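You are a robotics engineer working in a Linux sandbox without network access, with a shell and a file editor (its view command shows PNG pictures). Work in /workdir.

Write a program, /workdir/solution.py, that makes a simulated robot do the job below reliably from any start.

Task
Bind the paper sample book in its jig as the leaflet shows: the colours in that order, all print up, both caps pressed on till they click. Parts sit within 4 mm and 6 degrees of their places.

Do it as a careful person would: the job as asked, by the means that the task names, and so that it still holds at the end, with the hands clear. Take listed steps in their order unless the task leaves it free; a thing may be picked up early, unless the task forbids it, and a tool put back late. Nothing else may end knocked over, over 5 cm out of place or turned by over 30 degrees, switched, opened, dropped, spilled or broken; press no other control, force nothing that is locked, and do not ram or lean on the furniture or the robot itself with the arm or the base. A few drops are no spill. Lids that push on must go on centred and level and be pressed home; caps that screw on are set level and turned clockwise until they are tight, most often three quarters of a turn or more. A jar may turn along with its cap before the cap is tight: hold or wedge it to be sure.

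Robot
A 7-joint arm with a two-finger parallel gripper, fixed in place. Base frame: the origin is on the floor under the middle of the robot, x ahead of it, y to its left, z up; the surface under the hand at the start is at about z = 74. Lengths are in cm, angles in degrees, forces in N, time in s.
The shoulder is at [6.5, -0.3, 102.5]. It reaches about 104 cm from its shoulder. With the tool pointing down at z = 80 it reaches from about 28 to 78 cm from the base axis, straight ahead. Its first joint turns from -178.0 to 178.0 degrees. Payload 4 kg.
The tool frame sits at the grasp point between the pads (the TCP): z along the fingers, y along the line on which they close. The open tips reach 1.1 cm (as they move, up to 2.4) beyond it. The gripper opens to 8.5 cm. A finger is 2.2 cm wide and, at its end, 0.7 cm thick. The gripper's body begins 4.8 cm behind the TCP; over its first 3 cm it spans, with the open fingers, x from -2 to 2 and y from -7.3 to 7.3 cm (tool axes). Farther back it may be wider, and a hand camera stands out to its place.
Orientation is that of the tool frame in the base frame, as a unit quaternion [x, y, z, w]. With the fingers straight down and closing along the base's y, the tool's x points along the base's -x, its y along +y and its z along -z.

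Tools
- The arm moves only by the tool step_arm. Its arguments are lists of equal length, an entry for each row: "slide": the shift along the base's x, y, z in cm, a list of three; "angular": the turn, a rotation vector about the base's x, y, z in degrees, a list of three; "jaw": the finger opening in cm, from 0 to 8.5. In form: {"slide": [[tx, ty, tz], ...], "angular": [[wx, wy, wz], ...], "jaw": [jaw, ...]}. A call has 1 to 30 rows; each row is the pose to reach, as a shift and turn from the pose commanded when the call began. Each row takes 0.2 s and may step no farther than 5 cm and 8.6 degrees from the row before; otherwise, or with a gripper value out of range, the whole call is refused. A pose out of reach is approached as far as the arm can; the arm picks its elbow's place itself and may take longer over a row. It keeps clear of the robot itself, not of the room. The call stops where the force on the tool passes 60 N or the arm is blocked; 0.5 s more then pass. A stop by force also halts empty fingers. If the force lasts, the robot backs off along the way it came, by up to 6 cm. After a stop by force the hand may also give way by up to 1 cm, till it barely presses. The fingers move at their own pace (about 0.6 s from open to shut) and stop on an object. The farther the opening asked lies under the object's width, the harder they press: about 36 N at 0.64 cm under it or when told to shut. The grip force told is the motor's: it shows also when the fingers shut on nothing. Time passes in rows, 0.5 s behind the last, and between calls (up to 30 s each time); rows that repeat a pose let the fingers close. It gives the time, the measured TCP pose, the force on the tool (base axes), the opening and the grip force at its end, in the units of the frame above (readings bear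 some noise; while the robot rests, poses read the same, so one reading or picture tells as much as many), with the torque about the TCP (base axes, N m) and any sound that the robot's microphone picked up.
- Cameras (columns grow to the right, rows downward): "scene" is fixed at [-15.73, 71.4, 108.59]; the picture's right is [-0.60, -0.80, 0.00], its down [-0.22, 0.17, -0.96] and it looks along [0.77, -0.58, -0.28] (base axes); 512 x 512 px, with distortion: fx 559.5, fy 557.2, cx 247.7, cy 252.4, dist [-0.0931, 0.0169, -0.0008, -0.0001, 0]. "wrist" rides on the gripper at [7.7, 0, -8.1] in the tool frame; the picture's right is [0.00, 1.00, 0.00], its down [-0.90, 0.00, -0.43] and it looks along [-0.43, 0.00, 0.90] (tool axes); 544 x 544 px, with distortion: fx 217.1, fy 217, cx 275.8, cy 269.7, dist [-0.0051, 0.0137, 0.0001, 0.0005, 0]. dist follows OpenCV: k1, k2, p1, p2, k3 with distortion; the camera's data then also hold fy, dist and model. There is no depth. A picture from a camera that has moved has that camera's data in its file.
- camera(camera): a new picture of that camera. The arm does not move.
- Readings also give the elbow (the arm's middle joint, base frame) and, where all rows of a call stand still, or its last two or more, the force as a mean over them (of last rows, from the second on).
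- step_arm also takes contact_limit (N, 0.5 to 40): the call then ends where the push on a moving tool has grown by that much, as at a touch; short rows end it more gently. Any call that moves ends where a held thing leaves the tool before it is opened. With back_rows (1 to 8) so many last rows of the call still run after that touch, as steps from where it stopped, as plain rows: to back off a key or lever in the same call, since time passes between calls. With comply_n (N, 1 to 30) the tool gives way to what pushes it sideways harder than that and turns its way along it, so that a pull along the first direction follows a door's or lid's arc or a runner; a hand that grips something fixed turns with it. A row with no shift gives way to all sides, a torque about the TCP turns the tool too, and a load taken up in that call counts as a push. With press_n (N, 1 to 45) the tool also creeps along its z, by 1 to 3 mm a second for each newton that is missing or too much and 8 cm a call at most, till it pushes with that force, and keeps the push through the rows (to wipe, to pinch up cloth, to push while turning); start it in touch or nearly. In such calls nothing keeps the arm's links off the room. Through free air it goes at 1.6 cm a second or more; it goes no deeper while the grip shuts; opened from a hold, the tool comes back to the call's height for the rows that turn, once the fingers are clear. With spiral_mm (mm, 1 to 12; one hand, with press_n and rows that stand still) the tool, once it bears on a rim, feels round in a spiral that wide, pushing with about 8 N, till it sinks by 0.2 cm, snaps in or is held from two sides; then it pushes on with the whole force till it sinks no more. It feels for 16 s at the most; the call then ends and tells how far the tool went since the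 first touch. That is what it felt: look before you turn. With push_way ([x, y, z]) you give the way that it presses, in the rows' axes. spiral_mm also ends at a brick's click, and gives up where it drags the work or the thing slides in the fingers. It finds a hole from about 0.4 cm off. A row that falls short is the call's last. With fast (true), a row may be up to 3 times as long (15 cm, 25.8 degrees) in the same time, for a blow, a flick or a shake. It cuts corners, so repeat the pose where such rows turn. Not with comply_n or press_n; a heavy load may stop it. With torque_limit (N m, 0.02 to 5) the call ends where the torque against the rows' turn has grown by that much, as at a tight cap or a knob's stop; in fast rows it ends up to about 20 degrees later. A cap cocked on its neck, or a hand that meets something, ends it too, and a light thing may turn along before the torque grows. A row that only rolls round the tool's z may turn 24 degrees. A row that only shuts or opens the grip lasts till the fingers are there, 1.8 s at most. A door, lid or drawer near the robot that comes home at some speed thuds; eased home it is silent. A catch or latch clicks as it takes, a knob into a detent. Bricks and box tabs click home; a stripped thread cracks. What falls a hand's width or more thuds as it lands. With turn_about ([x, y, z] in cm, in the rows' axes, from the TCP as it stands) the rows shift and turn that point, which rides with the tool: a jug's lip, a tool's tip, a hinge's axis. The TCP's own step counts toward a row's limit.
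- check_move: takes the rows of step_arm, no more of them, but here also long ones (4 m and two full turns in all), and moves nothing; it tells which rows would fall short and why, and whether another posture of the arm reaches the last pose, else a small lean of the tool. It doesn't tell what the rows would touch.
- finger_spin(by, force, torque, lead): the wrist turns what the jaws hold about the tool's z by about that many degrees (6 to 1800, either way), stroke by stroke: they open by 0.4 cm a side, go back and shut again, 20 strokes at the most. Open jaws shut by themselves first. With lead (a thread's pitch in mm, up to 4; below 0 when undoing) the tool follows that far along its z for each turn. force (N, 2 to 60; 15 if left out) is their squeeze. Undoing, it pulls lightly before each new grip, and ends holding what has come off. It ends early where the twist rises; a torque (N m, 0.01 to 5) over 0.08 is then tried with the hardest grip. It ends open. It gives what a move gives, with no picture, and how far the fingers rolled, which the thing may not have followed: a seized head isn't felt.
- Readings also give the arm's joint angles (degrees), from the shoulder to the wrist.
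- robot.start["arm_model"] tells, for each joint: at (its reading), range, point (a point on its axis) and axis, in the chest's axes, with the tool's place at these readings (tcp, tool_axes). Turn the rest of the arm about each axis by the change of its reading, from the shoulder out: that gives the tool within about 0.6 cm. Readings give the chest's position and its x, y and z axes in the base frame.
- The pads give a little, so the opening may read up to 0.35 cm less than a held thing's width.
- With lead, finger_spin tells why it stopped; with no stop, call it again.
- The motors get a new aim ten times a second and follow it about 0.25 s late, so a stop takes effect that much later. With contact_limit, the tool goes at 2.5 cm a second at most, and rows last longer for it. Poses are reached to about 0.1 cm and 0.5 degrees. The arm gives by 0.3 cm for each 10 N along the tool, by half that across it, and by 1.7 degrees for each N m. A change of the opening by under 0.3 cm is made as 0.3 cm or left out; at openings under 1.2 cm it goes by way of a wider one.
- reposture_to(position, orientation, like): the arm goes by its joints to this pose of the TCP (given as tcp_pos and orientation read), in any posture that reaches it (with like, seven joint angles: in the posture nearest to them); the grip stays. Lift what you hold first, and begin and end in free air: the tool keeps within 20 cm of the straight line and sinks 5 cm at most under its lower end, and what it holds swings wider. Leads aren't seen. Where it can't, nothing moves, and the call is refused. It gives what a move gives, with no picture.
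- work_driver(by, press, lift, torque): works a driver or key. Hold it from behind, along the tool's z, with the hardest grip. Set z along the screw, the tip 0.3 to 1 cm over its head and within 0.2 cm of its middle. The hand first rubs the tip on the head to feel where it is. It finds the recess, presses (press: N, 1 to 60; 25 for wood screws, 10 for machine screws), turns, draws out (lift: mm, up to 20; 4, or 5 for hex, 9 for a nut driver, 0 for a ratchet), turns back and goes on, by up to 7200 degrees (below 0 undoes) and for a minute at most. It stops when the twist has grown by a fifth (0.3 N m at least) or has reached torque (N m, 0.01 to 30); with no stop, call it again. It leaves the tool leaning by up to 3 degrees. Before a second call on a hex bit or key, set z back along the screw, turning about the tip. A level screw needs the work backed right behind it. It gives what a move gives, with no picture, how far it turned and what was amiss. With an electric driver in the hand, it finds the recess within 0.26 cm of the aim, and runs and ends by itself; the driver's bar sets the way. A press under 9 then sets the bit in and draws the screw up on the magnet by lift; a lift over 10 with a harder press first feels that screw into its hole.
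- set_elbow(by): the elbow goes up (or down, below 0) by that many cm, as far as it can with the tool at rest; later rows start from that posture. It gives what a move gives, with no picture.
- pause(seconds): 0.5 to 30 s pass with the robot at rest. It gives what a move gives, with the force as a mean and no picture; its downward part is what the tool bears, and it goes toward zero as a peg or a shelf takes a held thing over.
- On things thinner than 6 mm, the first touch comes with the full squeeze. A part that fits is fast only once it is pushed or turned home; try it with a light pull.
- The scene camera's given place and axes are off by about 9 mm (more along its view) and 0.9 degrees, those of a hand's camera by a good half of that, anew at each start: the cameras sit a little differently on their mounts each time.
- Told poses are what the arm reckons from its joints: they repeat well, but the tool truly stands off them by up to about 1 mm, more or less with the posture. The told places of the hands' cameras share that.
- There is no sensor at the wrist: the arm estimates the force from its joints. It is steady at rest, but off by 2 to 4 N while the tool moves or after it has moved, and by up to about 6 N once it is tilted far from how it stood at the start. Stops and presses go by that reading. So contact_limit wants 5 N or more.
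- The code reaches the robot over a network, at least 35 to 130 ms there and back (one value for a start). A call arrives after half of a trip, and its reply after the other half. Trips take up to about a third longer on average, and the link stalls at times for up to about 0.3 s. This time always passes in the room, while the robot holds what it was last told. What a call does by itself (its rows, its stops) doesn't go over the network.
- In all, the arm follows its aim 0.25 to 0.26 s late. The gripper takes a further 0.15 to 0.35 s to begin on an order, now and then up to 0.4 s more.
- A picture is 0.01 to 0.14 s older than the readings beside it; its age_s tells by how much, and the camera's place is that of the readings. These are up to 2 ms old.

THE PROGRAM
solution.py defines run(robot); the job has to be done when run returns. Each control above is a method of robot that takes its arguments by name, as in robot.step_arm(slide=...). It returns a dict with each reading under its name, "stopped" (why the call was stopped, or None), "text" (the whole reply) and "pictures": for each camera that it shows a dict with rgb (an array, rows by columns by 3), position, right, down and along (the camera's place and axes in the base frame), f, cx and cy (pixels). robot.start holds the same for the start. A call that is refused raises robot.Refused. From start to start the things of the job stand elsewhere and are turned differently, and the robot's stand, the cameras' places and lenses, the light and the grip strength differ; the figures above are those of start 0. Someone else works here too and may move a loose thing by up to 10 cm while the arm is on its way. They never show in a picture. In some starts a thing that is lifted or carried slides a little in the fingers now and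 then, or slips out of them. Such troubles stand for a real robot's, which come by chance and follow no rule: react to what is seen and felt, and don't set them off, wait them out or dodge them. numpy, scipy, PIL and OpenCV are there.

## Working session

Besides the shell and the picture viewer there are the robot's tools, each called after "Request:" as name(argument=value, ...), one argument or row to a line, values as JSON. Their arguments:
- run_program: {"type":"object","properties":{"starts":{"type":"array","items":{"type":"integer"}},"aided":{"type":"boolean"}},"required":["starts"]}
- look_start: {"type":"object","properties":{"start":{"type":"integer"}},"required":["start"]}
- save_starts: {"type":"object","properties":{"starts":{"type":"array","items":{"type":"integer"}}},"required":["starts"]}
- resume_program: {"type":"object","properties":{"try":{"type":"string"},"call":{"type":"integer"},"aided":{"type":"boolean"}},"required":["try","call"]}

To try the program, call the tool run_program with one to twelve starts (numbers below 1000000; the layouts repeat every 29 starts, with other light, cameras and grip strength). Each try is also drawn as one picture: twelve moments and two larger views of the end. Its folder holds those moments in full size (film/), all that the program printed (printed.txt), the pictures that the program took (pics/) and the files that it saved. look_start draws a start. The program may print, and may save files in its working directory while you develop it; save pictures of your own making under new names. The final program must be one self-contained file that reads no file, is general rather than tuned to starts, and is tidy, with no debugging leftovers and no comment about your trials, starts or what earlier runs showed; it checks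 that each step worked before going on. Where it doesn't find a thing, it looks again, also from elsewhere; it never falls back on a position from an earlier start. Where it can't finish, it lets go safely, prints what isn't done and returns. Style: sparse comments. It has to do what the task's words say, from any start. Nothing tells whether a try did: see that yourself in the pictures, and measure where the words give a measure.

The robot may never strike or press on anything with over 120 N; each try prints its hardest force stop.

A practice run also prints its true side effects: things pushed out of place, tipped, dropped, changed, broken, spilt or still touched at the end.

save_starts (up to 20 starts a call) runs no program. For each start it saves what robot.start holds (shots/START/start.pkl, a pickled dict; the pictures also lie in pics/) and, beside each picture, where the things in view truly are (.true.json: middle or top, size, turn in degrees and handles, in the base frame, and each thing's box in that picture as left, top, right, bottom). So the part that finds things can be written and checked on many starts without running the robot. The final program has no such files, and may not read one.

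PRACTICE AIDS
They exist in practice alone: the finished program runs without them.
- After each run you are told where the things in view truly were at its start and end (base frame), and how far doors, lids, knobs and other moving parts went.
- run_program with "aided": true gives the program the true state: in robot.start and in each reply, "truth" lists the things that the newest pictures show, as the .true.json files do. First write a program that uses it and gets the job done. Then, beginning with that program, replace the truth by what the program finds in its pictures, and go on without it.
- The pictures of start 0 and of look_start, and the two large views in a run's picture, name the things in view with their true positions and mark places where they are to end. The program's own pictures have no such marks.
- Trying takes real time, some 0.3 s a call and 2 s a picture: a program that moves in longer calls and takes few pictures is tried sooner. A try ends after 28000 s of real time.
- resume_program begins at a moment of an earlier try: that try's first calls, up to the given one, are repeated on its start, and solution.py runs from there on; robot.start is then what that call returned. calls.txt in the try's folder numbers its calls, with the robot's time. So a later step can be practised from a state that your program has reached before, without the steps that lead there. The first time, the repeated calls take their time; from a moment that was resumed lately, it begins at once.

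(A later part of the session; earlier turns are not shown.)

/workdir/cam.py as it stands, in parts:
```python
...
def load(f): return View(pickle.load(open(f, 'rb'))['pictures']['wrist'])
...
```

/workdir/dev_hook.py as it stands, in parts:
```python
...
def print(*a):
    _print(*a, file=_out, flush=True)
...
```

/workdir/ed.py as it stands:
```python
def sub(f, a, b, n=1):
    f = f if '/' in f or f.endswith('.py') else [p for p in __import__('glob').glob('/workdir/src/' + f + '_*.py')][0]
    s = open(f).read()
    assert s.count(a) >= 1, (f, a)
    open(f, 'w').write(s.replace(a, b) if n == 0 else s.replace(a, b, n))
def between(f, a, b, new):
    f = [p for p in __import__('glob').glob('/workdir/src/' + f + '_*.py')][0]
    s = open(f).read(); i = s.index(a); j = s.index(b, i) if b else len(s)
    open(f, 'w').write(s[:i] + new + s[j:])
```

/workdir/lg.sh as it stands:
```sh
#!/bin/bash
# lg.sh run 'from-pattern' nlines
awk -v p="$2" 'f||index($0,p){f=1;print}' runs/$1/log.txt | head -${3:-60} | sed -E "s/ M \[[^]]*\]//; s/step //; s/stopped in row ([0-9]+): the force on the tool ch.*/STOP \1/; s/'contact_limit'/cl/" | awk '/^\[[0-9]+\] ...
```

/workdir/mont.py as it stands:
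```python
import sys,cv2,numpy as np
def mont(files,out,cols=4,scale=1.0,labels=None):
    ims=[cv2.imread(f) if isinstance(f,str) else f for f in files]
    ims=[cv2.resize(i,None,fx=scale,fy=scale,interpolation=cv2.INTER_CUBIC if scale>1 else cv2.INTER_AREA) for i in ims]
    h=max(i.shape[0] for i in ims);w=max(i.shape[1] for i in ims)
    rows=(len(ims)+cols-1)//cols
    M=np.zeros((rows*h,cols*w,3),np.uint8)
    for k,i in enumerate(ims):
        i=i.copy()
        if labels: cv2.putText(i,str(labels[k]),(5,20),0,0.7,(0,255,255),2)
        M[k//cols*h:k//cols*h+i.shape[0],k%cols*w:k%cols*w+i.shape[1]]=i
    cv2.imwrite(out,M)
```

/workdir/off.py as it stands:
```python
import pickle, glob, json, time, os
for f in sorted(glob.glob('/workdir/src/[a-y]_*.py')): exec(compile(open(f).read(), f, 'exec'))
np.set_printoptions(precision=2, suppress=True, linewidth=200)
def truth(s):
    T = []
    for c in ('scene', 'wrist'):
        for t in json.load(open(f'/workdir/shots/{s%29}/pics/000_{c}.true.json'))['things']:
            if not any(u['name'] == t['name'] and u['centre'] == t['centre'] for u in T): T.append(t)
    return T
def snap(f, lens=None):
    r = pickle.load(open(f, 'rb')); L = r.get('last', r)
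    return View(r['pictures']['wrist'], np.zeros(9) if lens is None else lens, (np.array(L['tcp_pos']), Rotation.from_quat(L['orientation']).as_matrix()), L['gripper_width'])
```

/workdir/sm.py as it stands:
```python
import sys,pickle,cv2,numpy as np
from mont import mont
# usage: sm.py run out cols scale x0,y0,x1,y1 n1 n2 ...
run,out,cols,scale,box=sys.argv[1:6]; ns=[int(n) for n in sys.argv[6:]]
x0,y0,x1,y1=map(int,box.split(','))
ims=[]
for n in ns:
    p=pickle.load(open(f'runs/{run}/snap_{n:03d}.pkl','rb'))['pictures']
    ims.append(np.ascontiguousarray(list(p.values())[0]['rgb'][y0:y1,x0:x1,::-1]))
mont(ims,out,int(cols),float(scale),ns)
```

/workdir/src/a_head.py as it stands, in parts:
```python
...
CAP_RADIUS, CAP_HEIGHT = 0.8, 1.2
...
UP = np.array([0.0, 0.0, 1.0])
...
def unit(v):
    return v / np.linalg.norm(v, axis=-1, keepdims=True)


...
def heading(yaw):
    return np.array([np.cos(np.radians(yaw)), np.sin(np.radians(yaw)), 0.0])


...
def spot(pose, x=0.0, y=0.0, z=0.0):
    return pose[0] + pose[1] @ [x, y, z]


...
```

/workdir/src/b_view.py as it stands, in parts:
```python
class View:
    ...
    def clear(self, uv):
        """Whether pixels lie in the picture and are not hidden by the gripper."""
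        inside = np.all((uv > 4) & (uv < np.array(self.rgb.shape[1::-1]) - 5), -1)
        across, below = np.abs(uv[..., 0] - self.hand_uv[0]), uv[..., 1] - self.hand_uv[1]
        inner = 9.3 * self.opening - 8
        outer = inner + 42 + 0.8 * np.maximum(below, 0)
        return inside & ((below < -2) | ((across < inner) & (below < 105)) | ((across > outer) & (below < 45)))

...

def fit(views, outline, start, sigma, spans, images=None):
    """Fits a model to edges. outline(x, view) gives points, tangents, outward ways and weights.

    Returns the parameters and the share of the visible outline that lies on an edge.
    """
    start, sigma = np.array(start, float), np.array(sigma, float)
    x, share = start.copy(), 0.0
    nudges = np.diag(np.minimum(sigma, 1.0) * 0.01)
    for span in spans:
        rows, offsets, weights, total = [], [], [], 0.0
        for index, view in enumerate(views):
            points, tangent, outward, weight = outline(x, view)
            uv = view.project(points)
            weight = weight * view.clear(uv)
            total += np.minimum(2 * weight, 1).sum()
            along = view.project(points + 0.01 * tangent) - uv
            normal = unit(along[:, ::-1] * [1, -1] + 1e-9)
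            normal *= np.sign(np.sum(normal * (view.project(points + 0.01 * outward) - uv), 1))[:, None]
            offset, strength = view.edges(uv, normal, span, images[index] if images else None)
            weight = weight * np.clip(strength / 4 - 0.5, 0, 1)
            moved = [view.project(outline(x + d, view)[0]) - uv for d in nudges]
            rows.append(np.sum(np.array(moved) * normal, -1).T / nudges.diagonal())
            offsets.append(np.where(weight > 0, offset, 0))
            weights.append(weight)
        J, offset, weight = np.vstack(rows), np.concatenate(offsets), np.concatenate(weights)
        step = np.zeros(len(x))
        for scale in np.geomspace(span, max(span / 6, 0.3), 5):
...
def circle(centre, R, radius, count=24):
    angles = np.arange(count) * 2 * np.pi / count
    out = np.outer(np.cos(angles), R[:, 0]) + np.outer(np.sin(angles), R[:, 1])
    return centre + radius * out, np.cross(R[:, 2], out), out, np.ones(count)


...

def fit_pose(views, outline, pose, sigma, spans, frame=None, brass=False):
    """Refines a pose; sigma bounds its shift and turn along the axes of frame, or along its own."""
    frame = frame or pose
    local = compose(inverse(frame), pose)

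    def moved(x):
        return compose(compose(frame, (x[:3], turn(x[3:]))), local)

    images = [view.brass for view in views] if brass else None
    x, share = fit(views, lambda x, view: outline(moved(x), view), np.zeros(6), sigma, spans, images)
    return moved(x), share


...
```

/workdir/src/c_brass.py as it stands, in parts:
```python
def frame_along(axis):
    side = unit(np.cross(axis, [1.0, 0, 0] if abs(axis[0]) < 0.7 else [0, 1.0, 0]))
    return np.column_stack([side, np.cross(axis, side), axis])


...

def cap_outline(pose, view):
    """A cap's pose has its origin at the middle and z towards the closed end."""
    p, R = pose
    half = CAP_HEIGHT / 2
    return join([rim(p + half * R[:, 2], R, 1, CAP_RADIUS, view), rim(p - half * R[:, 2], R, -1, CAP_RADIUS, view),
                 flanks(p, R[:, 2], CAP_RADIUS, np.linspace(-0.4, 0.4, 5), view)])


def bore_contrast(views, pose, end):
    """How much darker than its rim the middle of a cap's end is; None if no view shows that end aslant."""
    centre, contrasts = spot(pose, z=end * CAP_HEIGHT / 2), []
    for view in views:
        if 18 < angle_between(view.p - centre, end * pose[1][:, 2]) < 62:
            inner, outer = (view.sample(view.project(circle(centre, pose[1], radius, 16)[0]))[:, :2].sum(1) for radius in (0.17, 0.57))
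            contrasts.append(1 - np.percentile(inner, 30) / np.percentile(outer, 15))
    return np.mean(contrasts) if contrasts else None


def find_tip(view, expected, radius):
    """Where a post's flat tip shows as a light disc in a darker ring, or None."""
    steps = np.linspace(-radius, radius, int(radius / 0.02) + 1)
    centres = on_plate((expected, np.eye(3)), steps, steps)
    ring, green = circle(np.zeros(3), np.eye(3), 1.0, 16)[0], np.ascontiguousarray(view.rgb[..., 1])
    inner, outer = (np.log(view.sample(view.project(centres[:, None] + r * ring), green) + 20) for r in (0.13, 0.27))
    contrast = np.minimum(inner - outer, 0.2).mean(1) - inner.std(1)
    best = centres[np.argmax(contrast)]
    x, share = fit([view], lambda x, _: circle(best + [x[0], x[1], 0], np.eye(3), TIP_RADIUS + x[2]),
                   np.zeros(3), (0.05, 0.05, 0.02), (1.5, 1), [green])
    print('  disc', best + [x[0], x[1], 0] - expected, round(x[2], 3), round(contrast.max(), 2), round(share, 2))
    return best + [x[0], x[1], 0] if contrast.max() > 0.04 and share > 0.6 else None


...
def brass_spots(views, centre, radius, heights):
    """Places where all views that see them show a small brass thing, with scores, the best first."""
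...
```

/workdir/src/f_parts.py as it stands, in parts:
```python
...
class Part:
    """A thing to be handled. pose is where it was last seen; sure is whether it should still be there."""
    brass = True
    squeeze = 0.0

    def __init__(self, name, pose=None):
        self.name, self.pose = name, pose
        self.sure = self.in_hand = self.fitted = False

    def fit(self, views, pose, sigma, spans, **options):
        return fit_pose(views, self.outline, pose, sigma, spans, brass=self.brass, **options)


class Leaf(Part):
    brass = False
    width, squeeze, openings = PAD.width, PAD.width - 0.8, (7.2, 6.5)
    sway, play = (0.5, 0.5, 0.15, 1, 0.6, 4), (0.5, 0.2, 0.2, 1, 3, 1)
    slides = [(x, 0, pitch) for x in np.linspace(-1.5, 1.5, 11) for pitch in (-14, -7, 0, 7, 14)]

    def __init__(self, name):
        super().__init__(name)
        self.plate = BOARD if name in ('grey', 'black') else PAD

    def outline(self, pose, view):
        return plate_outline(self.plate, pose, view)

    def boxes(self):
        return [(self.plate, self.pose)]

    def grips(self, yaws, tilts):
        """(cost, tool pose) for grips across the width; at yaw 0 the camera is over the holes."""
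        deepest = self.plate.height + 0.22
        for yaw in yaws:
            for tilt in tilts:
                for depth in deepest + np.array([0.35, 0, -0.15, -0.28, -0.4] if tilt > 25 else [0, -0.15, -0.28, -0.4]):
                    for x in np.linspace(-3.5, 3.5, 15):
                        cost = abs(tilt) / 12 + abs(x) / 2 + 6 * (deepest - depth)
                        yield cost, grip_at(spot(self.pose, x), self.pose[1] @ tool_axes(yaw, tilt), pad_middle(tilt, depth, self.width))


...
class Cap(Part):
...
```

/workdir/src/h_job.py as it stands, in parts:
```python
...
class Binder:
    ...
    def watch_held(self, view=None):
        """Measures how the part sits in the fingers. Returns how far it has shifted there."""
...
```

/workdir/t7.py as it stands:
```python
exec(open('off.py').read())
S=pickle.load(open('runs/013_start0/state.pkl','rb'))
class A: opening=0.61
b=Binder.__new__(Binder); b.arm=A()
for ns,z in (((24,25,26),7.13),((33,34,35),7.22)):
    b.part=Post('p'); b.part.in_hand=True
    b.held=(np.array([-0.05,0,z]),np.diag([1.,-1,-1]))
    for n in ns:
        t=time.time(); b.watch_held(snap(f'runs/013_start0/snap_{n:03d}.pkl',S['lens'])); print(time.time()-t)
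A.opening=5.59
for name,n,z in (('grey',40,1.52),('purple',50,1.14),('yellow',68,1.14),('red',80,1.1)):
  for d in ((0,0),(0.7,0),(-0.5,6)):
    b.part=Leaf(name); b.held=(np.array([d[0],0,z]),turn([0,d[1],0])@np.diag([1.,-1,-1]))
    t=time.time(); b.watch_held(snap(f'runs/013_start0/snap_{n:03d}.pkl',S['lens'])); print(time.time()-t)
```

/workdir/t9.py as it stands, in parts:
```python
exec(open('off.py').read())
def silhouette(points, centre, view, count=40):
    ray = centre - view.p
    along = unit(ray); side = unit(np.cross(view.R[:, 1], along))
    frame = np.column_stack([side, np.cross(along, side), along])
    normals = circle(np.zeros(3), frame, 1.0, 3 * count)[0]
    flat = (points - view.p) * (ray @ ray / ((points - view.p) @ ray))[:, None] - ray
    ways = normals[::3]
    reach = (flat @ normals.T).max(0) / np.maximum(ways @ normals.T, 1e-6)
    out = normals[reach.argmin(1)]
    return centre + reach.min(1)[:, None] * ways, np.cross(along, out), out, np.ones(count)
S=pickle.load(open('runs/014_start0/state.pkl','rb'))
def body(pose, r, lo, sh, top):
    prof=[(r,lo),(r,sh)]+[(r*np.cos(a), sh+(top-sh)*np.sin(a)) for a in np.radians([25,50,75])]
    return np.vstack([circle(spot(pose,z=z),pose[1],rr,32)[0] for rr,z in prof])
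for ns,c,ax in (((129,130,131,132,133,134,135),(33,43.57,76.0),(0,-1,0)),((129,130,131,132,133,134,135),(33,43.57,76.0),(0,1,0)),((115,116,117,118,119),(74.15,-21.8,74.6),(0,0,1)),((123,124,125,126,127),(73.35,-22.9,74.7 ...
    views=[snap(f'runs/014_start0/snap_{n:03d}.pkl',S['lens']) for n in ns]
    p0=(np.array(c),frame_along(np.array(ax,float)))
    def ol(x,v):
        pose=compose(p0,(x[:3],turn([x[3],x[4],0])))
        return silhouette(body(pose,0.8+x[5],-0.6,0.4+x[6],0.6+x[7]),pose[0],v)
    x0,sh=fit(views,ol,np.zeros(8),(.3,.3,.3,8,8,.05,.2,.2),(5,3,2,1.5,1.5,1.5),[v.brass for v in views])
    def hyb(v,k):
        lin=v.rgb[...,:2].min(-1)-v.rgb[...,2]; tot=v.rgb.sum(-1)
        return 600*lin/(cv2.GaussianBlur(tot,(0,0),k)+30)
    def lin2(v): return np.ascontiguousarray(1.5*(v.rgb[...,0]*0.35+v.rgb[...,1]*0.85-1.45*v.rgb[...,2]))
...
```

```bash
cd /workdir && python3 - <<'EOF'
from ed import *
sub('b', "def fit(views, outline, start, sigma, spans, images=None):", "def fit(views, outline, start, sigma, spans, channel=None):")
sub('b', "        for index, view in enumerate(views):\n            points, tangent", "        for view in views:\n            points, tangent")
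sub('b', "images[index] if images else None)", "channel and channel(view, span))")
sub('b', """def fit_pose(views, outline, pose, sigma, spans, frame=None, brass=False):""", """def fit_pose(views, outline, pose, sigma, spans, frame=None, channel=None):""")
sub('b', """    images = [view.brass for view in views] if brass else None
""", "")
sub('b', "np.zeros(6), sigma, spans, images)", "np.zeros(6), sigma, spans, channel)")
sub('b', "inner = 9.3 * self.opening - 8\n        outer = inner + 42", "inner = 8.1 * self.opening - 1\n        outer = 9.3 * self.opening + 34")
sub('c', "(1.5, 1), [green])", "(1.5, 1), lambda *_: green)")
between('c', "def cap_outline", "def bore_contrast", '''def silhouette(points, centre, view, count=40):
    """The outline of a small convex body that is given by points on it."""
    ray = centre - view.p
    side = unit(np.cross(view.R[:, 1], ray))
    normals = circle(np.zeros(3), np.column_stack([side, np.cross(unit(ray), side), unit(ray)]), 1.0, 3 * count)[0]
    flat = (points - view.p) * (ray @ ray / ((points - view.p) @ ray))[:, None] - ray
    ways = normals[::3]
    reach = (flat @ normals.T).max(0) / np.maximum(ways @ normals.T, 1e-6)
    out = normals[reach.argmin(1)]
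    return centre + reach.min(1)[:, None] * ways, np.cross(unit(ray), out), out, np.ones(count)


def cap_outline(pose, view):
    """A cap's pose has its origin at the middle and z towards the domed end."""
    profile = ((CAP_RADIUS, -CAP_HEIGHT / 2), (CAP_RADIUS, 0.38), (0.72, 0.47), (0.5, 0.55), (0.2, CAP_HEIGHT / 2))
    return silhouette(np.vstack([circle(spot(pose, z=z), pose[1], radius, 32)[0] for radius, z in profile]), pose[0], view)


def brass_channel(view, span):
    """Brass stands out best by its hue, but its edge lies more truly in the plain picture."""
    return view.brass if span > 1.5 else None


''')
sub('f', "    brass = True\n    squeeze = 0.0\n", "    channel = staticmethod(brass_channel)\n    squeeze = 0.0\n")
sub('f', "brass=self.brass, **options", "channel=self.channel, **options")
sub('f', "    brass = False\n", "    channel = None\n")
EOF
cat > t10.py <<'EOF'
exec(open('off.py').read())
S=pickle.load(open('runs/014_start0/state.pkl','rb'))
V=lambda n: snap(f'runs/014_start0/snap_{n:03d}.pkl',S['lens'])
cap=Cap('c')
for ns,c in (((129,130,131),(33,43.6,75.8)),((115,116,117),(74.15,-21.8,74.7)),((123,124,125),(73.35,-22.9,74.7)),((137,138,139),(45.,33,75.8))):
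    views=[V(n) for n in ns]
    c=brass_spots(views,np.array(c),6,(74.7,75.8))[0][1]
    t=time.time()
    axes = [UP,-UP] + [heading(yaw) for yaw in range(0, 360, 30)]
    fits = [cap.fit(views, (c, frame_along(axis)), (0.4, 0.4, 0.4, 6, 6, 1e-2), (5, 3, 2, 1.5,1.5)) for axis in axes]
    pose,sh=max(fits,key=lambda f:f[1])
    print(c,np.round([f[1] for f in fits],2),pose[0],pose[1][:,2],round(time.time()-t,1), bore_contrast(views,pose,1),bore_contrast(views,pose,-1))
class A: opening=1.6
b=Binder.__new__(Binder); b.arm=A(); b.part=cap
for n,p in ((120,(0.55,0,2.15)),(121,(0.55,0,2.15))):
    b.held=(np.array(p),np.diag([1.,-1,-1])); b.watch_held(V(n))
EOF
python3 t10.py; python3 t7.py | grep -v '^0\.' | head -10
```

```text
[33.  43.4 74.7] [0.38 0.48 0.49 0.38 0.47 0.85 0.35 0.39 0.57 0.33 0.48 0.92 0.42 0.48] [33.   43.46 75.93] [ 0.03 -1.    0.05] 0.6 None None
[ 74.15 -22.    74.7 ] [0.78 0.8  0.5  0.45 0.48 0.42 0.45 0.52 0.46 0.42 0.48 0.42 0.46 0.53] [ 74.19 -21.86  74.43] [ 0.01 -0.06 -1.  ] 0.6 None -0.4876361
[ 73.35 -22.9   74.7 ] [0.91 0.88 0.51 0.49 0.61 0.52 0.42 0.57 0.48 0.46 0.59 0.54 0.42 0.52] [ 73.33 -22.99  74.9 ] [0.01 0.08 1.  ] 0.6 0.53307647 None
[44.4 32.2 74.7] [0.89 0.9  0.6  0.59 0.64 0.72 0.46 0.6  0.63 0.55 0.53 0.6  0.57 0.57] [44.22 32.1  75.57] [-0.03  0.01 -1.  ] 0.6 None -0.37871587
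held c [0.52 0.05 2.15] [-0.03  0.05 -0.  ] [-0.  0.  0.] 0.95
held c [0.5  0.01 2.16] [-0.05  0.01  0.01] [-0.   -0.25 -0.  ] 0.95
  searched 0.64 0.69
held p [-0.16  0.01  7.13] [-0.11  0.01 -0.  ] [ 0.13 -1.11 -0.  ] 0.64
held p [-0.04  0.01  7.14] [ 0.12 -0.    0.01] [-0.15  1.18 -0.  ] 0.75
held p [-0.02  0.05  7.14] [0.02 0.04 0.  ] [ 0.58  0.2  -0.  ] 0.85
  searched 0.42 0.62
held p [-0.43 -0.    7.2 ] [-0.38 -0.   -0.02] [-0.01 -4.1   0.  ] 0.62
  searched 0.68 0.81
held p [-0.23  0.04  7.22] [0.2  0.04 0.01] [-0.11  2.25 -0.  ] 0.81
held p [-0.3  -0.    7.22] [-0.08 -0.04 -0.  ] [ 0.08 -0.76  0.  ] 0.85
held grey [-0.   -0.02  1.52] [-0.   -0.02 -0.  ] [-0.02  0.15  0.34] 0.83
```

```bash
cd /workdir && for s in 0 3 5 8; do echo "-- $s"; grep -E "^(held (first|second) post|insert|foot|confirm (first|second) post|  searched)" runs/014_start$s/log.txt | head -24 | cut -c1-120 | grep -v confirm; done; grep -h "^hang\|^pushed" runs/014_start*/log.txt | cut -c1-200
```

```text
-- 0
  searched 0.73 0.73
held first post [-0.15  0.01  7.11] [-0.13  0.01 -0.  ] [-0.12 -1.31 -0.  ] 0.73
  searched 0.57 0.57
held first post [-0.22  0.08  7.1 ] [-0.07  0.07 -0.  ] [-0.13 -0.72 -0.  ] 0.57
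foot at [52.26 20.4  77.4 ] jig [53.42 16.65 77.32]
held first post [-0.32  0.11  7.18] [-0.09  0.03 -0.  ] [-0.03 -0.91 -0.  ] 0.75
insert [0. 0. 0.] -0.16898475690851456
insert [0.09 0.   0.  ] -0.1189847569085174
insert [0.05 0.08 0.  ] -0.0389847569085191
insert [-0.04  0.08  0.  ] -0.028984756908513987
insert [-0.09  0.    0.  ] -0.6189847569085174
held second post [-0.08  0.03  7.16] [-0.09  0.03 -0.  ] [-0.08 -0.91 -0.  ] 0.76
  searched 0.48 0.52
held second post [-0.19  0.09  7.16] [-0.11  0.07 -0.  ] [-0.09 -1.05 -0.  ] 0.48
foot at [55.5  20.01 77.4 ] jig [53.51 16.62 77.32]
  searched 0.59 0.59
held second post [-0.26  0.1   7.23] [-0.07  0.   -0.  ] [-0.   -0.66  0.  ] 0.59
insert [0. 0. 0.] -0.10889533045489941
insert [0.09 0.   0.  ] -0.03889533045490623
-- 3
held first post [-0.2   0.01  7.12] [-0.2   0.01 -0.01] [-0.2  -1.94 -0.  ] 0.87
  searched 0.5 0.58
held first post [-0.32 -0.01  7.12] [-0.12 -0.02 -0.  ] [-0.13 -1.15 -0.  ] 0.5
foot at [53.5  26.23 77.41] jig [58.2  32.42 77.34]
  searched 0.67 0.7
held first post [-0.36  0.01  7.19] [-0.04  0.02 -0.  ] [-0.12 -0.36 -0.  ] 0.67
insert [0. 0. 0.] -0.07037131788712259
insert [0.09 0.   0.  ] -0.0803713178871277
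insert [0.05 0.08 0.  ] -0.06037131788711747
insert [-0.04  0.08  0.  ] -0.06037131788711747
insert [-0.09  0.    0.  ] -0.6103713178871146
held second post [-0.25 -0.04  7.15] [-0.23 -0.04 -0.01] [-0.08 -2.28 -0.  ] 0.78
  searched 0.69 0.72
held second post [-0.35 -0.01  7.15] [-0.09  0.03 -0.  ] [-0.17 -0.93 -0.  ] 0.69
foot at [51.4  28.93 77.37] jig [58.2  32.43 77.34]
  searched 0.67 0.67
held second post [-0.43  0.05  7.16] [-0.08  0.06 -0.  ] [-0.08 -0.77 -0.  ] 0.67
insert [0. 0. 0.] -0.04007248890322046
insert [0.09 0.   0.  ] -0.030072488903229555
-- 5
held first post [-0.21 -0.04  7.17] [-0.24 -0.04 -0.  ] [ 0.18 -2.33  0.  ] 0.86
  searched 0.58 0.62
held first post [-0.27 -0.01  7.16] [-0.06  0.03 -0.  ] [-0.07 -0.63 -0.  ] 0.58
foot at [60.2  41.86 77.43] jig [57.94 38.67 77.32]
  searched 0.56 0.68
held first post [-0.34  0.03  7.27] [-0.06  0.05  0.  ] [-0.09 -0.85  0.  ] 0.68
insert [0. 0. 0.] -0.07237617371397675
insert [0.09 0.   0.  ] -0.08237617371398187
insert [0.05 0.08 0.  ] -0.06237617371397164
insert [-0.04  0.08  0.  ] -0.11237617371398301
insert [-0.09  0.    0.  ] -0.5823761737139819
held second post [-0.34 -0.04  7.13] [-0.23 -0.04 -0.01] [ 0.07 -2.27  0.  ] 0.89
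  searched 0.54 0.54
held second post [-0.37 -0.01  7.13] [-0.02  0.04 -0.  ] [-0.09 -0.24 -0.  ] 0.54
foot at [61.88 39.01 77.43] jig [57.94 38.67 77.32]
  searched 0.54 0.61
held second post [-0.43  0.03  7.24] [-0.06  0.04 -0.  ] [-0.07 -0.6  -0.  ] 0.54
insert [0. 0. 0.] -0.1901334284721088
insert [0.09 0.   0.  ] -0.03013342847209799
-- 8
held first post [-0.06 -0.05  7.14] [-0.1  -0.05 -0.  ] [ 0.1  -0.99 -0.  ] 0.86
  searched 0.62 0.66
held first post [-0.1   0.04  7.14] [-0.04  0.09  0.  ] [-0.16 -0.43 -0.  ] 0.62
foot at [48.93 27.07 77.38] jig [47.73 23.35 77.34]
held first post [-0.15  0.04  7.18] [-0.05 -0.    0.  ] [ 0.05 -0.47  0.  ] 0.78
insert [0. 0. 0.] -0.6207207059718911
held second post [-0.12 -0.02  7.16] [-0.14 -0.02 -0.  ] [ 0.06 -1.33 -0.  ] 0.83
  searched 0.71 0.71
held second post [-0.18 -0.04  7.16] [-0.06 -0.02  0.  ] [ 0.01 -0.66  0.  ] 0.71
foot at [51.37 24.78 77.36] jig [47.71 23.31 77.34]
held second post [-0.18 -0.    7.18] [0.   0.04 0.  ] [-0.07  0.   -0.  ] 0.75
insert [0. 0. 0.] -0.13383947812545216
insert [0.09 0.   0.  ] -0.06383947812545898
insert [0.05 0.08 0.  ] -0.04383947812544875
insert [-0.04  0.08  0.  ] -0.603839478125451
hang grey [0.73 0.73 0.72 0.6  0.75 0.43 0.63 0.6  0.51 0.51 0.49 0.49 0.4  0.48 0.44 0.42 0.33 0.39 0.47 0.58 0.53 0.59 0.44] [ 0.02 -0.    0.55] [ 2.29 -0.39  0.02] ('grey', np.float64(0.17366926382
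pushed 2.917698790213066
hang grey [0.76 0.73 0.77 0.67 0.75 0.45 0.65 0.65 0.52 0.51 0.47 0.48 0.38 0.46 0.5  0.39 0.33 0.42 0.49 0.58 0.4  0.51 0.39] [ 0.01 -0.09  0.04] [ 0.56  0.04 -0.1 ] ('grey', np.float64(0.18313362248
hang purple [0.94 0.77 0.93 0.66 0.93 0.52 0.54 0.52 0.52 0.54 0.5  0.47 0.41 0.43 0.54 0.44 0.49 0.54 0.44 0.47 0.33 0.56 0.44] [-0.01  0.01 -0.06] [-0.27 -0.67 -0.1 ] ('purple', np.float64(0.1709295
hang blue [0.96 0.8  0.95 0.8  0.93 0.52 0.46 0.52 0.52 0.56 0.5  0.33 0.53 0.37 0.49 0.48 0.44 0.51 0.4  0.47 0.45] [-0.01  0.06 -0.1 ] [-0.36 -0.22  0.16] ('blue', np.float64(0.21230971986021527))
hang green [0.84 0.84 0.75 0.5  0.78 0.5  0.48 0.46 0.42 0.33 0.45 0.43 0.5  0.48 0.42 0.63 0.46] [ 0.01  0.08 -0.13] [-2.15  1.13  0.08] ('green', np.float64(0.17404272317637923))
hang yellow [0.83 0.71 0.91 0.52 0.69 0.48 0.53 0.39 0.44 0.47 0.52 0.52 0.44 0.59 0.44] [-0.03  0.02 -0.06] [-0.09  0.14 -0.05] ('yellow', np.float64(0.17257755043685208))
hang orange [0.85 0.63 0.82 0.61 0.81 0.48 0.49 0.56 0.45 0.4  0.44 0.51 0.55] [ 0.02  0.06 -0.09] [-0.22  0.42  0.01] ('orange', np.float64(0.1799910730517571))
hang red [0.82 0.59 0.84 0.46 0.63 0.43 0.48 0.41 0.44 0.55 0.42] [-0.05  0.03 -0.16] [-0.38  0.37 -0.1 ] ('red', np.float64(0.19776160121564418))
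hang pink [0.89 0.69 0.89 0.5  0.67 0.54 0.5  0.5  0.55] [ 0.05 -0.04 -0.09] [-0.34  0.27  0.12] ('pink', np.float64(0.15394566908443047))
hang white [0.91 0.71 0.9  0.6  0.56 0.44 0.53] [ 0.02  0.02 -0.09] [-0.24  0.27  0.02] ('pink', np.float64(0.16825304255249207))
hang black [0.73 0.53 0.72] [ 0.01 -0.07 -0.15] [ 0.08 -0.06  0.  ] ('black', np.float64(0.26729723398400096))
hang grey [0.83 0.81 0.82 0.49 0.73 0.62 0.55 0.42 0.52 0.33 0.45 0.23 0.3  0.27 0.27 0.24 0.33 0.24 0.4  0.37 0.28 0.37 0.29] [ 0.08 -0.1  -0.05] [ 0.69 -0.16  0.33] ('grey', np.float64(0.09488780376
hang purple [0.87 0.87 0.87 0.65 0.85 0.49 0.58 0.41 0.5  0.37 0.44 0.26 0.34 0.25 0.45 0.17 0.35 0.37 0.26 0.49 0.23 0.48 0.23] [-0.02  0.03 -0.01] [ 0.26 -0.3  -0.04] ('purple', np.float64(0.0702734
hang blue [0.87 0.74 0.87 0.75 0.87 0.42 0.44 0.38 0.51 0.26 0.45 0.29 0.44 0.24 0.3  0.38 0.29 0.45 0.4  0.36 0.19] [-0.02  0.02 -0.03] [ 0.26 -0.24 -0.13] ('blue', np.float64(0.09945483719557656))
hang green [0.88 0.74 0.74 0.38 0.62 0.31 0.41 0.29 0.41 0.23 0.43 0.32 0.3  0.42 0.25 0.44 0.3 ] [ 0.03 -0.08 -0.02] [ 0.08 -0.4  -0.16] ('green', np.float64(0.13437872389448674))
hang yellow [0.9  0.89 0.9  0.49 0.67 0.23 0.44 0.25 0.42 0.35 0.44 0.43 0.34 0.53 0.41] [ 0.01 -0.   -0.07] [ 0.48 -0.6   0.12] ('yellow', np.float64(0.20132941903357734))
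hang orange [0.85 0.86 0.85 0.37 0.65 0.25 0.46 0.31 0.43 0.45 0.39 0.47 0.25] [-0.02  0.01 -0.1 ] [ 0.23 -0.78 -0.14] ('orange', np.float64(0.17885946549297713))
hang red [0.84 0.81 0.82 0.27 0.45 0.33 0.38 0.33 0.36 0.4  0.31] [-0.01 -0.01 -0.16] [ 0.48 -0.95 -0.15] ('red', np.float64(0.14274145517533282))
hang pink [0.89 0.51 0.87 0.57 0.68 0.38 0.65 0.29 0.4 ] [ 0.08 -0.08 -0.02] [ 0.21 -0.25  0.43] ('pink', np.float64(0.09354938304980986))
hang white [0.88 0.52 0.63 0.5  0.6  0.49 0.53] [ 0.03 -0.02 -0.08] [ 0.4  -0.26 -0.46] ('white', np.float64(0.15038359533494888))
hang black [0.82 0.83 0.82] [ 0.04  0.1  -0.12] [0.22 0.13 0.02] ('black', np.float64(0.1688220420030421))
hang grey [0.85 0.84 0.84 0.71 0.82 0.41 0.66 0.56 0.56 0.5  0.48 0.45 0.35 0.41 0.31 0.39 0.29 0.43 0.48 0.38 0.46 0.51 0.41] [-0.02 -0.05 -0.04] [ 0.01  0.22 -0.12] ('grey', np.float64(0.17656828344
hang purple [0.91 0.91 0.9  0.55 0.9  0.64 0.62 0.52 0.47 0.48 0.51 0.33 0.39 0.37 0.43 0.33 0.45 0.32 0.44 0.51 0.34 0.54 0.33] [ 0.08 -0.03 -0.06] [-0.55  0.44  0.15] ('purple', np.float64(0.1529893
hang blue [0.89 0.9  0.89 0.67 0.89 0.43 0.49 0.4  0.52 0.41 0.54 0.38 0.45 0.38 0.46 0.38 0.46 0.46 0.31 0.5  0.35] [ 0.04  0.05 -0.08] [-0.33  0.54  0.08] ('blue', np.float64(0.20535843597572495))
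hang green [0.85 0.74 0.84 0.7  0.87 0.48 0.56 0.55 0.55 0.39 0.45 0.33 0.53 0.3  0.43 0.48 0.34] [0.03 0.03 0.05] [ 0.37 -0.32  0.07] ('green', np.float64(0.1839075332068449))
hang yellow [0.93 0.93 0.93 0.63 0.88 0.44 0.55 0.37 0.42 0.43 0.53 0.41 0.35 0.65 0.39] [ 0.02  0.01 -0.15] [-0.31  0.54  0.14] ('yellow', np.float64(0.3699575321611812))
hang orange [0.89 0.65 0.87 0.6  0.77 0.29 0.47 0.42 0.49 0.46 0.53 0.54 0.38] [ 0.07 -0.04 -0.11] [0.3  0.62 0.47] ('orange', np.float64(0.34499640270124154))
hang red [0.88 0.61 0.82 0.49 0.68 0.42 0.48 0.56 0.46 0.52 0.42] [ 0.02 -0.03 -0.14] [-0.5   0.47  0.01] ('red', np.float64(0.2264840449605683))
hang pink [0.88 0.61 0.85 0.43 0.52 0.58 0.54 0.56 0.47] [ 0.01 -0.04 -0.1 ] [0.2  0.54 0.5 ] ('pink', np.float64(0.1981402526708981))
hang white [0.94 0.72 0.93 0.6  0.62 0.58 0.54] [-0.   -0.04 -0.1 ] [-0.11  0.3  -0.24] ('white', np.float64(0.20856934945466477))
hang black [0.76 0.58 0.76] [ 0.    0.04 -0.19] [0.01 0.7  0.1 ] ('black', np.float64(0.2251269756628901))
hang grey [0.77 0.75 0.77 0.66 0.74 0.47 0.72 0.56 0.43 0.39 0.48 0.36 0.35 0.34 0.35 0.32 0.22 0.32 0.4  0.43 0.3  0.54 0.29] [ 0.04 -0.01 -0.01] [-0.17 -0.18 -0.58] ('grey', np.float64(0.11430808423
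hang purple [0.87 0.88 0.87 0.71 0.88 0.55 0.74 0.47 0.5  0.46 0.46 0.37 0.37 0.27 0.41 0.33 0.45 0.41 0.27 0.53 0.27 0.54 0.24] [-0.02 -0.01 -0.06] [-0.26  0.32 -0.17] ('purple', np.float64(0.1157833
hang blue [0.84 0.71 0.81 0.69 0.84 0.39 0.53 0.49 0.53 0.48 0.47 0.27 0.48 0.29 0.47 0.43 0.32 0.54 0.23 0.39 0.26] [ 0.04 -0.06 -0.09] [-0.39  0.27 -0.85] ('blue', np.float64(0.15965060175637558))
hang green [0.79 0.78 0.8  0.49 0.63 0.52 0.51 0.42 0.42 0.33 0.41 0.31 0.48 0.47 0.38 0.52 0.34] [-0.05  0.04 -0.03] [-0.21  0.44 -0.17] ('green', np.float64(0.1036386673598913))
hang yellow [0.91 0.91 0.91 0.45 0.9  0.36 0.46 0.34 0.41 0.35 0.47 0.55 0.37 0.54 0.37] [ 0.03  0.02 -0.09] [-0.55  0.44 -0.59] ('yellow', np.float64(0.21430132364189086))
hang orange [0.82 0.82 0.89 0.55 0.87 0.39 0.45 0.37 0.42 0.48 0.43 0.5  0.26] [ 0.   -0.01 -0.06] [-0.52  0.16 -0.64] ('orange', np.float64(0.2206530626189803))
hang red [0.86 0.84 0.78 0.31 0.52 0.39 0.5  0.5  0.41 0.49 0.32] [ 0.06  0.01 -0.1 ] [-0.47  0.47 -0.15] ('red', np.float64(0.1583309087087039))
hang pink [0.84 0.82 0.84 0.54 0.69 0.53 0.55 0.48 0.46] [-0.  -0.1 -0.1] [-0.57  0.11 -0.33] ('pink', np.float64(0.10096146449477006))
hang white [0.91 0.52 0.91 0.49 0.71 0.53 0.57] [ 0.02 -0.03 -0.09] [-0.17  0.37 -0.09] ('white', np.float64(0.13846622595929514))
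hang black [0.86 0.66 0.82] [ 0.04  0.04 -0.13] [-0.64  0.19 -0.17] ('black', np.float64(0.21812313693175814))
```

```bash
cd /workdir && ./lg.sh 014_start3 "=== done grey" 24; ./lg.sh 014_start3 "=== done black" 70 | grep -v "w 8.[45]" | cut -c1-130
```

```text
=== done grey
[203]  269.4 [71.92, 29.5, 88.53] yaw 57.1 tilt 18.5 F [-2.1, 0.6, 0.3] w 7.2 0.1  
[204]  273.2 [81.37, 2.21, 88.6] yaw -45.0 tilt 30.1 F [-0.1, 0.1, 0.1] w 7.2 0.1  
[205]  274.4 [81.36, 2.16, 84.59] yaw -45.0 tilt 30.1 F [-0.5, -0.5, -0.7] w 7.2 0.1  
s43 confirm purple [81.72  1.78 76.67] [-0.11  0.05  0.08] [-0.04 -0.49  0.06] 1.0
[207]  275.6 [81.3, 2.18, 80.14] yaw -45.1 tilt 30.5 F [0.1, 0.8, -0.6] w 7.2 0.0  
s44 confirm purple [81.73  1.77 76.65] [ 0.01 -0.01 -0.02] [-0.21  0.25 -0.04] 1.0
[209]  276.7 [81.3, 2.18, 80.18] yaw -44.9 tilt 30.4 F [0.0, 0.8, -0.5] w 7.2 0.1  
[210] {cl: 8} 278.6 [81.27, 2.14, 77.6] yaw -45.1 tilt 30.5 F [0.1, 0.3, 0.4] w 7.2 0.2  
[211]  280.4 [81.26, 2.15, 77.63] yaw -45.1 tilt 30.5 F [-0.1, 0.9, 0.7] w 5.62 36.0  
[212]  281.7 [81.29, 2.2, 79.72] yaw -45.1 tilt 30.5 F [-0.8, -0.1, -1.1] w 5.62 36.7  
s45 held purple [0.07 0.03 1.15] [0.05 0.03 0.  ] [-0.27 -0.42  0.14] 1.0
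[214]  283.2 [81.26, 2.19, 88.62] yaw -45.1 tilt 30.5 F [-0.8, 0.9, -1.6] w 5.62 36.1  
[215]  287.8 [37.09, 32.98, 88.54] yaw -44.9 tilt 30.5 F [-0.9, -0.1, -0.3] w 5.62 36.1  
[216]  289.1 [37.02, 32.99, 79.59] yaw -44.9 tilt 30.5 F [0.6, -0.1, 0.1] w 5.62 35.5  
s46   searched 0.44 0.86
held purple [-0.17  0.14  1.37] [-0.23  0.11  0.22] [ 0.7  -5.56  0.12] 0.86
[218] {cl: 6} 291.5 [37.03, 33.03, 78.58] yaw -44.9 tilt 30.5 F [-0.8, 1.0, 1.7] w 5.62 36.2 STOP 7
[219]  293.2 [37.13, 33.0, 78.58] yaw -44.9 tilt 30.5 F [0.4, 1.7, 1.1] w 7.2 0.2  
[220]  294.8 [37.07, 32.93, 81.53] yaw -44.9 tilt 30.5 F [0.9, -1.1, -1.7] w 7.16 0.0  
=== done black
s113 cap shares [0.78 0.31 0.35 0.36 0.36 0.42 0.38 0.34 0.4  0.37] [74.66 29.76 75.59] [0.04 0.03 1.  ]
bore None None
[560]  726.5 [74.5, 29.77, 88.56] yaw 23.4 tilt 12.0 F [-1.6, 0.6, 0.7] w 3.2 0.0  
[561]  727.7 [74.53, 29.67, 84.91] yaw 23.4 tilt 11.9 F [-1.3, 1.1, 1.1] w 3.2 0.1  
s114 confirm first cap [74.64 29.79 75.59] [-0.02  0.02 -0.  ] [-0.35  0.09  0.  ] 0.77
[563]  729.1 [74.49, 29.78, 80.41] yaw 23.4 tilt 11.6 F [-0.2, -0.6, -0.7] w 3.2 0.0  
s115 confirm first cap [74.62 29.75 75.59] [-0.01 -0.04 -0.01] [-0.08  0.22 -0.  ] 0.65
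[565]  730.1 [74.49, 29.77, 80.44] yaw 23.4 tilt 11.7 F [-0.2, -0.3, -0.7] w 3.2 0.0  
[566] {cl: 8} 732.0 [74.52, 29.74, 77.92] yaw 23.4 tilt 11.7 F [-0.9, 0.2, 1.5] w 3.2 0.0  
[567]  733.8 [74.52, 29.75, 77.92] yaw 23.4 tilt 11.7 F [-0.9, 0.3, 1.5] w 1.58 37.2  
[568]  735.2 [74.47, 29.71, 79.92] yaw 23.4 tilt 11.7 F [-0.6, 0.9, 0.0] w 1.58 36.3  
s116   searched 0.3 0.6
held first cap [-0.81 -0.03  2.8 ] [-0.43 -0.03  0.5 ] [-0.   -0.16  0.  ] 0.6
[570]  737.0 [74.49, 29.69, 89.58] yaw 23.3 tilt 11.3 F [-0.3, 1.6, 1.0] w 1.58 36.9  
[571]  739.0 [54.16, 26.87, 89.55] yaw 29.0 tilt 12.2 F [-1.3, 1.6, 0.7] w 1.58 36.7  
[572]  740.0 [54.2, 26.88, 88.92] yaw 29.0 tilt 12.2 F [-2.1, 0.9, 1.4] w 1.58 36.9  
s117   searched 0.5 0.6
held first cap [-0.79 -0.08  2.81] [ 0.01 -0.05  0.  ] [ 0.   -0.04  0.  ] 0.5
  disc [-0.04  0.04  0.  ] 0.025 0.18 1.0
  disc [-0.04  0.09  0.  ] 0.012 0.18 0.6
[574]  741.3 [55.24, 27.51, 88.72] yaw 29.0 tilt 12.2 F [-0.7, 0.7, 0.1] w 1.58 36.6  
[575]  742.2 [55.26, 27.49, 88.16] yaw 29.0 tilt 12.2 F [-2.5, 1.2, 0.5] w 1.58 36.5  
[576]  743.2 [55.27, 27.59, 88.18] yaw 29.0 tilt 12.2 F [-1.2, 0.8, -0.2] w 1.58 36.4  
[577]  744.1 [55.23, 27.45, 88.17] yaw 29.0 tilt 12.2 F [-1.3, -0.4, -0.4] w 1.58 36.5  
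[578]  745.1 [55.26, 27.58, 88.14] yaw 29.0 tilt 12.2 F [-0.6, -0.7, -0.4] w 1.58 37.2  
[579] {cl: 6} 747.6 [55.33, 27.59, 87.14] yaw 29.0 tilt 12.2 F [-0.6, 0.3, 1.5] w 1.58 37.2  
cap z -0.15919919618792733
[580] {'press_n': 12, 'push_way': [0, 0, -1]} 750.4 [55.41, 27.67, 87.11] yaw 29.1 tilt 12.7 F [-1.2, -0.1, 11.9] w 1.58 36.7  
[581]  751.4 [55.42, 27.67, 87.11] yaw 29.1 tilt 12.7 F [-1.1, -0.1, 11.9] w 1.58 36.8  
cap z -0.1906527427897231
[582] {'press_n': 18, 'push_way': [0, 0, -1]} 754.1 [55.43, 27.76, 86.17] yaw 29.1 tilt 12.8 F [-2.1, 0.3, 17.3] w 1.55 36.3  
[583]  755.1 [55.44, 27.76, 86.16] yaw 29.1 tilt 12.8 F [-2.0, 0.4, 17.3] w 1.55 36.8  
cap z -1.1409913898564241
[584] {'press_n': 25, 'push_way': [0, 0, -1]} 757.8 [55.51, 27.78, 86.14] yaw 29.1 tilt 13.0 F [-3.7, -1.0, 24.7] w 1.55 37.1  
[585]  758.8 [55.51, 27.78, 86.14] yaw 29.1 tilt 13.0 F [-3.6, -1.1, 24.6] w 1.55 36.7  
cap z -1.1615576594484054
s118 [587]  761.5 [55.42, 27.79, 86.19] yaw 29.1 tilt 13.1 F [-1.7, 1.5, 0.6] w 3.24 0.0  
[588]  763.1 [55.3, 27.52, 87.62] yaw 29.0 tilt 12.4 F [-0.8, 0.9, -0.1] w 3.2 0.1  
s119 confirm first cap [55.2  27.53 84.24] [ 0.12  0.02 -0.  ] [ 0.2   0.09 -0.  ] 0.26
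first cap: the first cap is not where it was
s120 [591]  764.2 [55.28, 27.52, 90.13] yaw 29.1 tilt 12.4 F [-1.3, 0.5, 0.4] w 3.2 0.1  
```

```bash
cd /workdir && sed -n '579,592p' runs/014_start3/calls.txt | cut -c1-330; grep -E "^\[58[4-8]\]" runs/014_start3/log.txt; ./lg.sh 014_start3 "[220]" 18 | cut -c1-130;  python3 sm.py 014_start3 v/a.png 4 2 190,220,360,400 116 117 118 119
```

```text
579 747.6 s step_arm
580 750.4 s step_arm
581 751.4 s step_arm
582 754.1 s step_arm
583 755.1 s step_arm
584 757.8 s step_arm
585 758.8 s step_arm
586 758.8 s camera
587 761.5 s step_arm
588 763.1 s step_arm
589 763.1 s camera
590 763.2 s camera
591 764.2 s step_arm
592 767.2 s step_arm
[584] step {'press_n': 25, 'push_way': [0, 0, -1]} 757.8 [55.51, 27.78, 86.14] yaw 29.1 tilt 13.0 F [-3.7, -1.0, 24.7] M [-0.07, 0.05, 0.09] w 1.55 37.1  
[585] step  758.8 [55.51, 27.78, 86.14] yaw 29.1 tilt 13.0 F [-3.6, -1.1, 24.6] M [-0.04, 0.04, 0.09] w 1.55 36.7  
[586] snap 118
[587] step  761.5 [55.42, 27.79, 86.19] yaw 29.1 tilt 13.1 F [-1.7, 1.5, 0.6] M [-0.12, -0.2, -0.01] w 3.24 0.0  
[588] step  763.1 [55.3, 27.52, 87.62] yaw 29.0 tilt 12.4 F [-0.8, 0.9, -0.1] M [-0.08, 0.0, 0.05] w 3.2 0.1  
[220]  294.8 [37.07, 32.93, 81.53] yaw -44.9 tilt 30.5 F [0.9, -1.1, -1.7] w 7.16 0.0  
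[221]  296.2 [37.09, 32.96, 88.64] yaw -44.9 tilt 30.5 F [-0.4, -0.7, -1.2] w 7.16 0.1  
[222]  301.5 [36.7, 34.83, 88.61] yaw 121.6 tilt 7.7 F [-0.7, -0.1, -1.1] w 7.16 0.1  
[223]  302.7 [37.42, 32.36, 88.56] yaw 135.0 tilt 5.5 F [0.1, 0.9, 0.2] w 7.16 0.1  
[224]  303.8 [37.44, 32.43, 85.42] yaw 135.0 tilt 5.5 F [-1.7, -0.2, 2.2] w 7.16 0.0  
s47 confirm purple [37.39 32.45 77.32] [ 0.07 -0.09  0.  ] [-0.63 -0.66  0.62] 0.61
[226]  305.1 [37.48, 32.3, 80.96] yaw 135.8 tilt 4.6 F [-0.4, 0.6, -0.3] w 7.2 0.1  
s48 confirm purple [37.3  32.44 77.26] [-0.09 -0.01 -0.06] [ 0.07 -0.41  0.4 ] 0.52
[228]  306.1 [37.35, 32.33, 80.93] yaw 136.2 tilt 4.1 F [-2.8, 0.0, -0.3] w 7.2 0.0  
[229] {cl: 8} 308.1 [37.44, 32.34, 78.36] yaw 136.2 tilt 4.1 F [-1.0, -1.4, 0.7] w 7.16 0.1  
[230]  310.0 [37.5, 32.45, 78.74] yaw 136.4 tilt 4.1 F [-1.7, -0.5, 6.5] w 4.79 0.9  
[231]  312.2 [37.51, 32.43, 78.76] yaw 136.4 tilt 4.0 F [-0.3, -0.7, -0.1] w 7.2 0.0  
purple: the fingers missed the purple
s49 [233]  314.0 [37.35, 32.28, 91.65] yaw 136.2 tilt 4.2 F [-0.7, -0.4, 0.3] w 7.2 0.1  
[234]  319.4 [23.51, 38.5, 91.13] yaw -23.7 tilt 38.1 F [-0.6, 1.0, -0.1] w 8.53 0.1  
```

View /workdir/v/a.png

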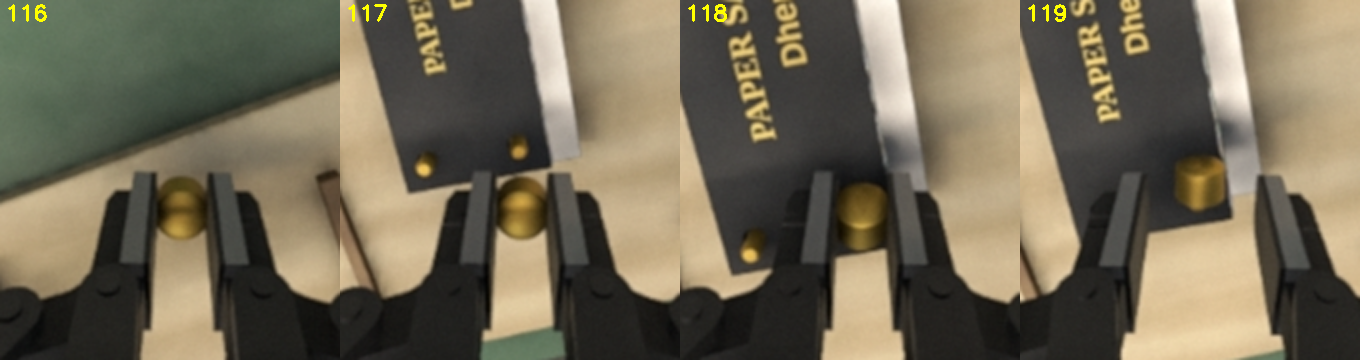

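```bash
cd /workdir && cat > stat.py <<'EOF'
import re,sys,glob,collections,numpy as np
D=collections.defaultdict(list)
for f in sorted(glob.glob(f'runs/{sys.argv[1]}*/log.txt')):
    for l in open(f):
        m=re.match(r'(confirm|held) (\w+ ?(?:post|cap)?) ?\[.* ([\d.]+)$',l)
        if m: D[m[1],m[2].split()[-1]].append(float(m[3]))
        m=re.match(r'jig .* ([\d.]+)$',l)
        if m: D['jig',''].append(float(m[1]))
        m=re.match(r'  disc .* ([\d.-]+) ([\d.]+)$',l)
        if m: D['disc','c'].append(float(m[1])); D['disc','s'].append(float(m[2]))
for k,v in sorted(D.items()): print(k,len(v),np.sort(v)[:4],np.median(v))
EOF
mv stat.py stats_.py; python3 stats_.py 014; grep -h "^lower" runs/014*/log.txt | awk '{print $NF}' | sort -n | awk '{a[NR]=$1}END{print NR,a[1],a[int(NR/2)],a[NR-3],a[NR-2],a[NR-1],a[NR]}'; grep -h "^held" runs/014*/log.txt | grep -v "post\|cap" | python3 -c "
import sys,re,numpy as np
for l in sys.stdin:
    v=[np.array(x.split(),float) for x in re.findall(r'\[([^\]]*)\]',l)]
    if np.abs(v[1]).max()>0.15 or np.abs(v[2]).max()>1.5: print(l.strip())"
```

```text
('confirm', 'black') 8 [0.88 0.88 0.9  0.91] 0.91
('confirm', 'blue') 8 [0.99 1.   1.   1.  ] 1.0
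('confirm', 'cap') 20 [0.22 0.25 0.26 0.28] 0.65
('confirm', 'green') 8 [0.97 0.99 0.99 0.99] 0.99
('confirm', 'grey') 10 [0.76 0.8  0.89 0.92] 0.935
('confirm', 'orange') 8 [1. 1. 1. 1.] 1.0
('confirm', 'pink') 16 [0.85 0.92 0.95 0.99] 1.0
('confirm', 'post') 24 [0.53 0.55 0.56 0.57] 0.655
('confirm', 'purple') 14 [0.52 0.61 0.86 0.95] 1.0
('confirm', 'red') 8 [0.98 0.99 1.   1.  ] 1.0
('confirm', 'white') 8 [0.97 1.   1.   1.  ] 1.0
('confirm', 'yellow') 8 [0.99 1.   1.   1.  ] 1.0
('disc', 'c') 176 [0.12 0.12 0.15 0.16] 0.185
('disc', 's') 176 [0.   0.3  0.58 0.6 ] 1.0
('held', 'black') 12 [0.71 0.83 0.84 0.85] 0.875
('held', 'blue') 12 [0.85 0.86 0.93 0.93] 0.96
('held', 'cap') 13 [0.45 0.45 0.5  0.5 ] 0.5
('held', 'green') 12 [0.82 0.93 0.94 0.95] 0.975
('held', 'grey') 15 [0.79 0.82 0.84 0.86] 0.91
('held', 'orange') 12 [0.82 0.89 0.9  0.92] 0.975
('held', 'pink') 20 [0.66 0.76 0.93 0.96] 0.99
('held', 'post') 24 [0.48 0.5  0.54 0.54] 0.7
('held', 'purple') 16 [0.82 0.82 0.86 0.88] 0.97
('held', 'red') 12 [0.88 0.9  0.9  0.95] 0.97
('held', 'white') 14 [0.82 0.83 0.87 0.87] 0.985
('held', 'yellow') 12 [0.81 0.96 0.96 0.97] 0.985
('jig', '') 58 [0.37 0.38 0.38 0.39] 0.565
89 -7.704017782828032e-05 0.019608315585244895 0.20785949903404344 0.21785949903403434 0.23785949903401615 0.40613603624100847
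held purple [-0.17  0.14  1.37] [-0.23  0.11  0.22] [ 0.7  -5.56  0.12] 0.86
held pink [-0.    0.02  1.38] [-0.02 -0.03  0.3 ] [ 0.33 -2.09  0.1 ] 0.66
held pink [-0.02 -0.04  1.83] [-0.04 -0.02  0.49] [ 0.12 -1.11  0.08] 0.76
held white [0.17 0.07 0.92] [ 0.21  0.01 -0.17] [ 0.4  -8.25 -0.17] 0.83
held white [0.13 0.06 1.22] [-0.04 -0.01  0.3 ] [-0.34  2.42 -0.13] 0.87
held white [0.11 0.07 1.51] [-0.02  0.01  0.29] [-0.63  3.2  -0.35] 0.82
held white [0.11 0.05 1.65] [-0.   -0.02  0.14] [1.02 1.51 0.36] 1.0
```

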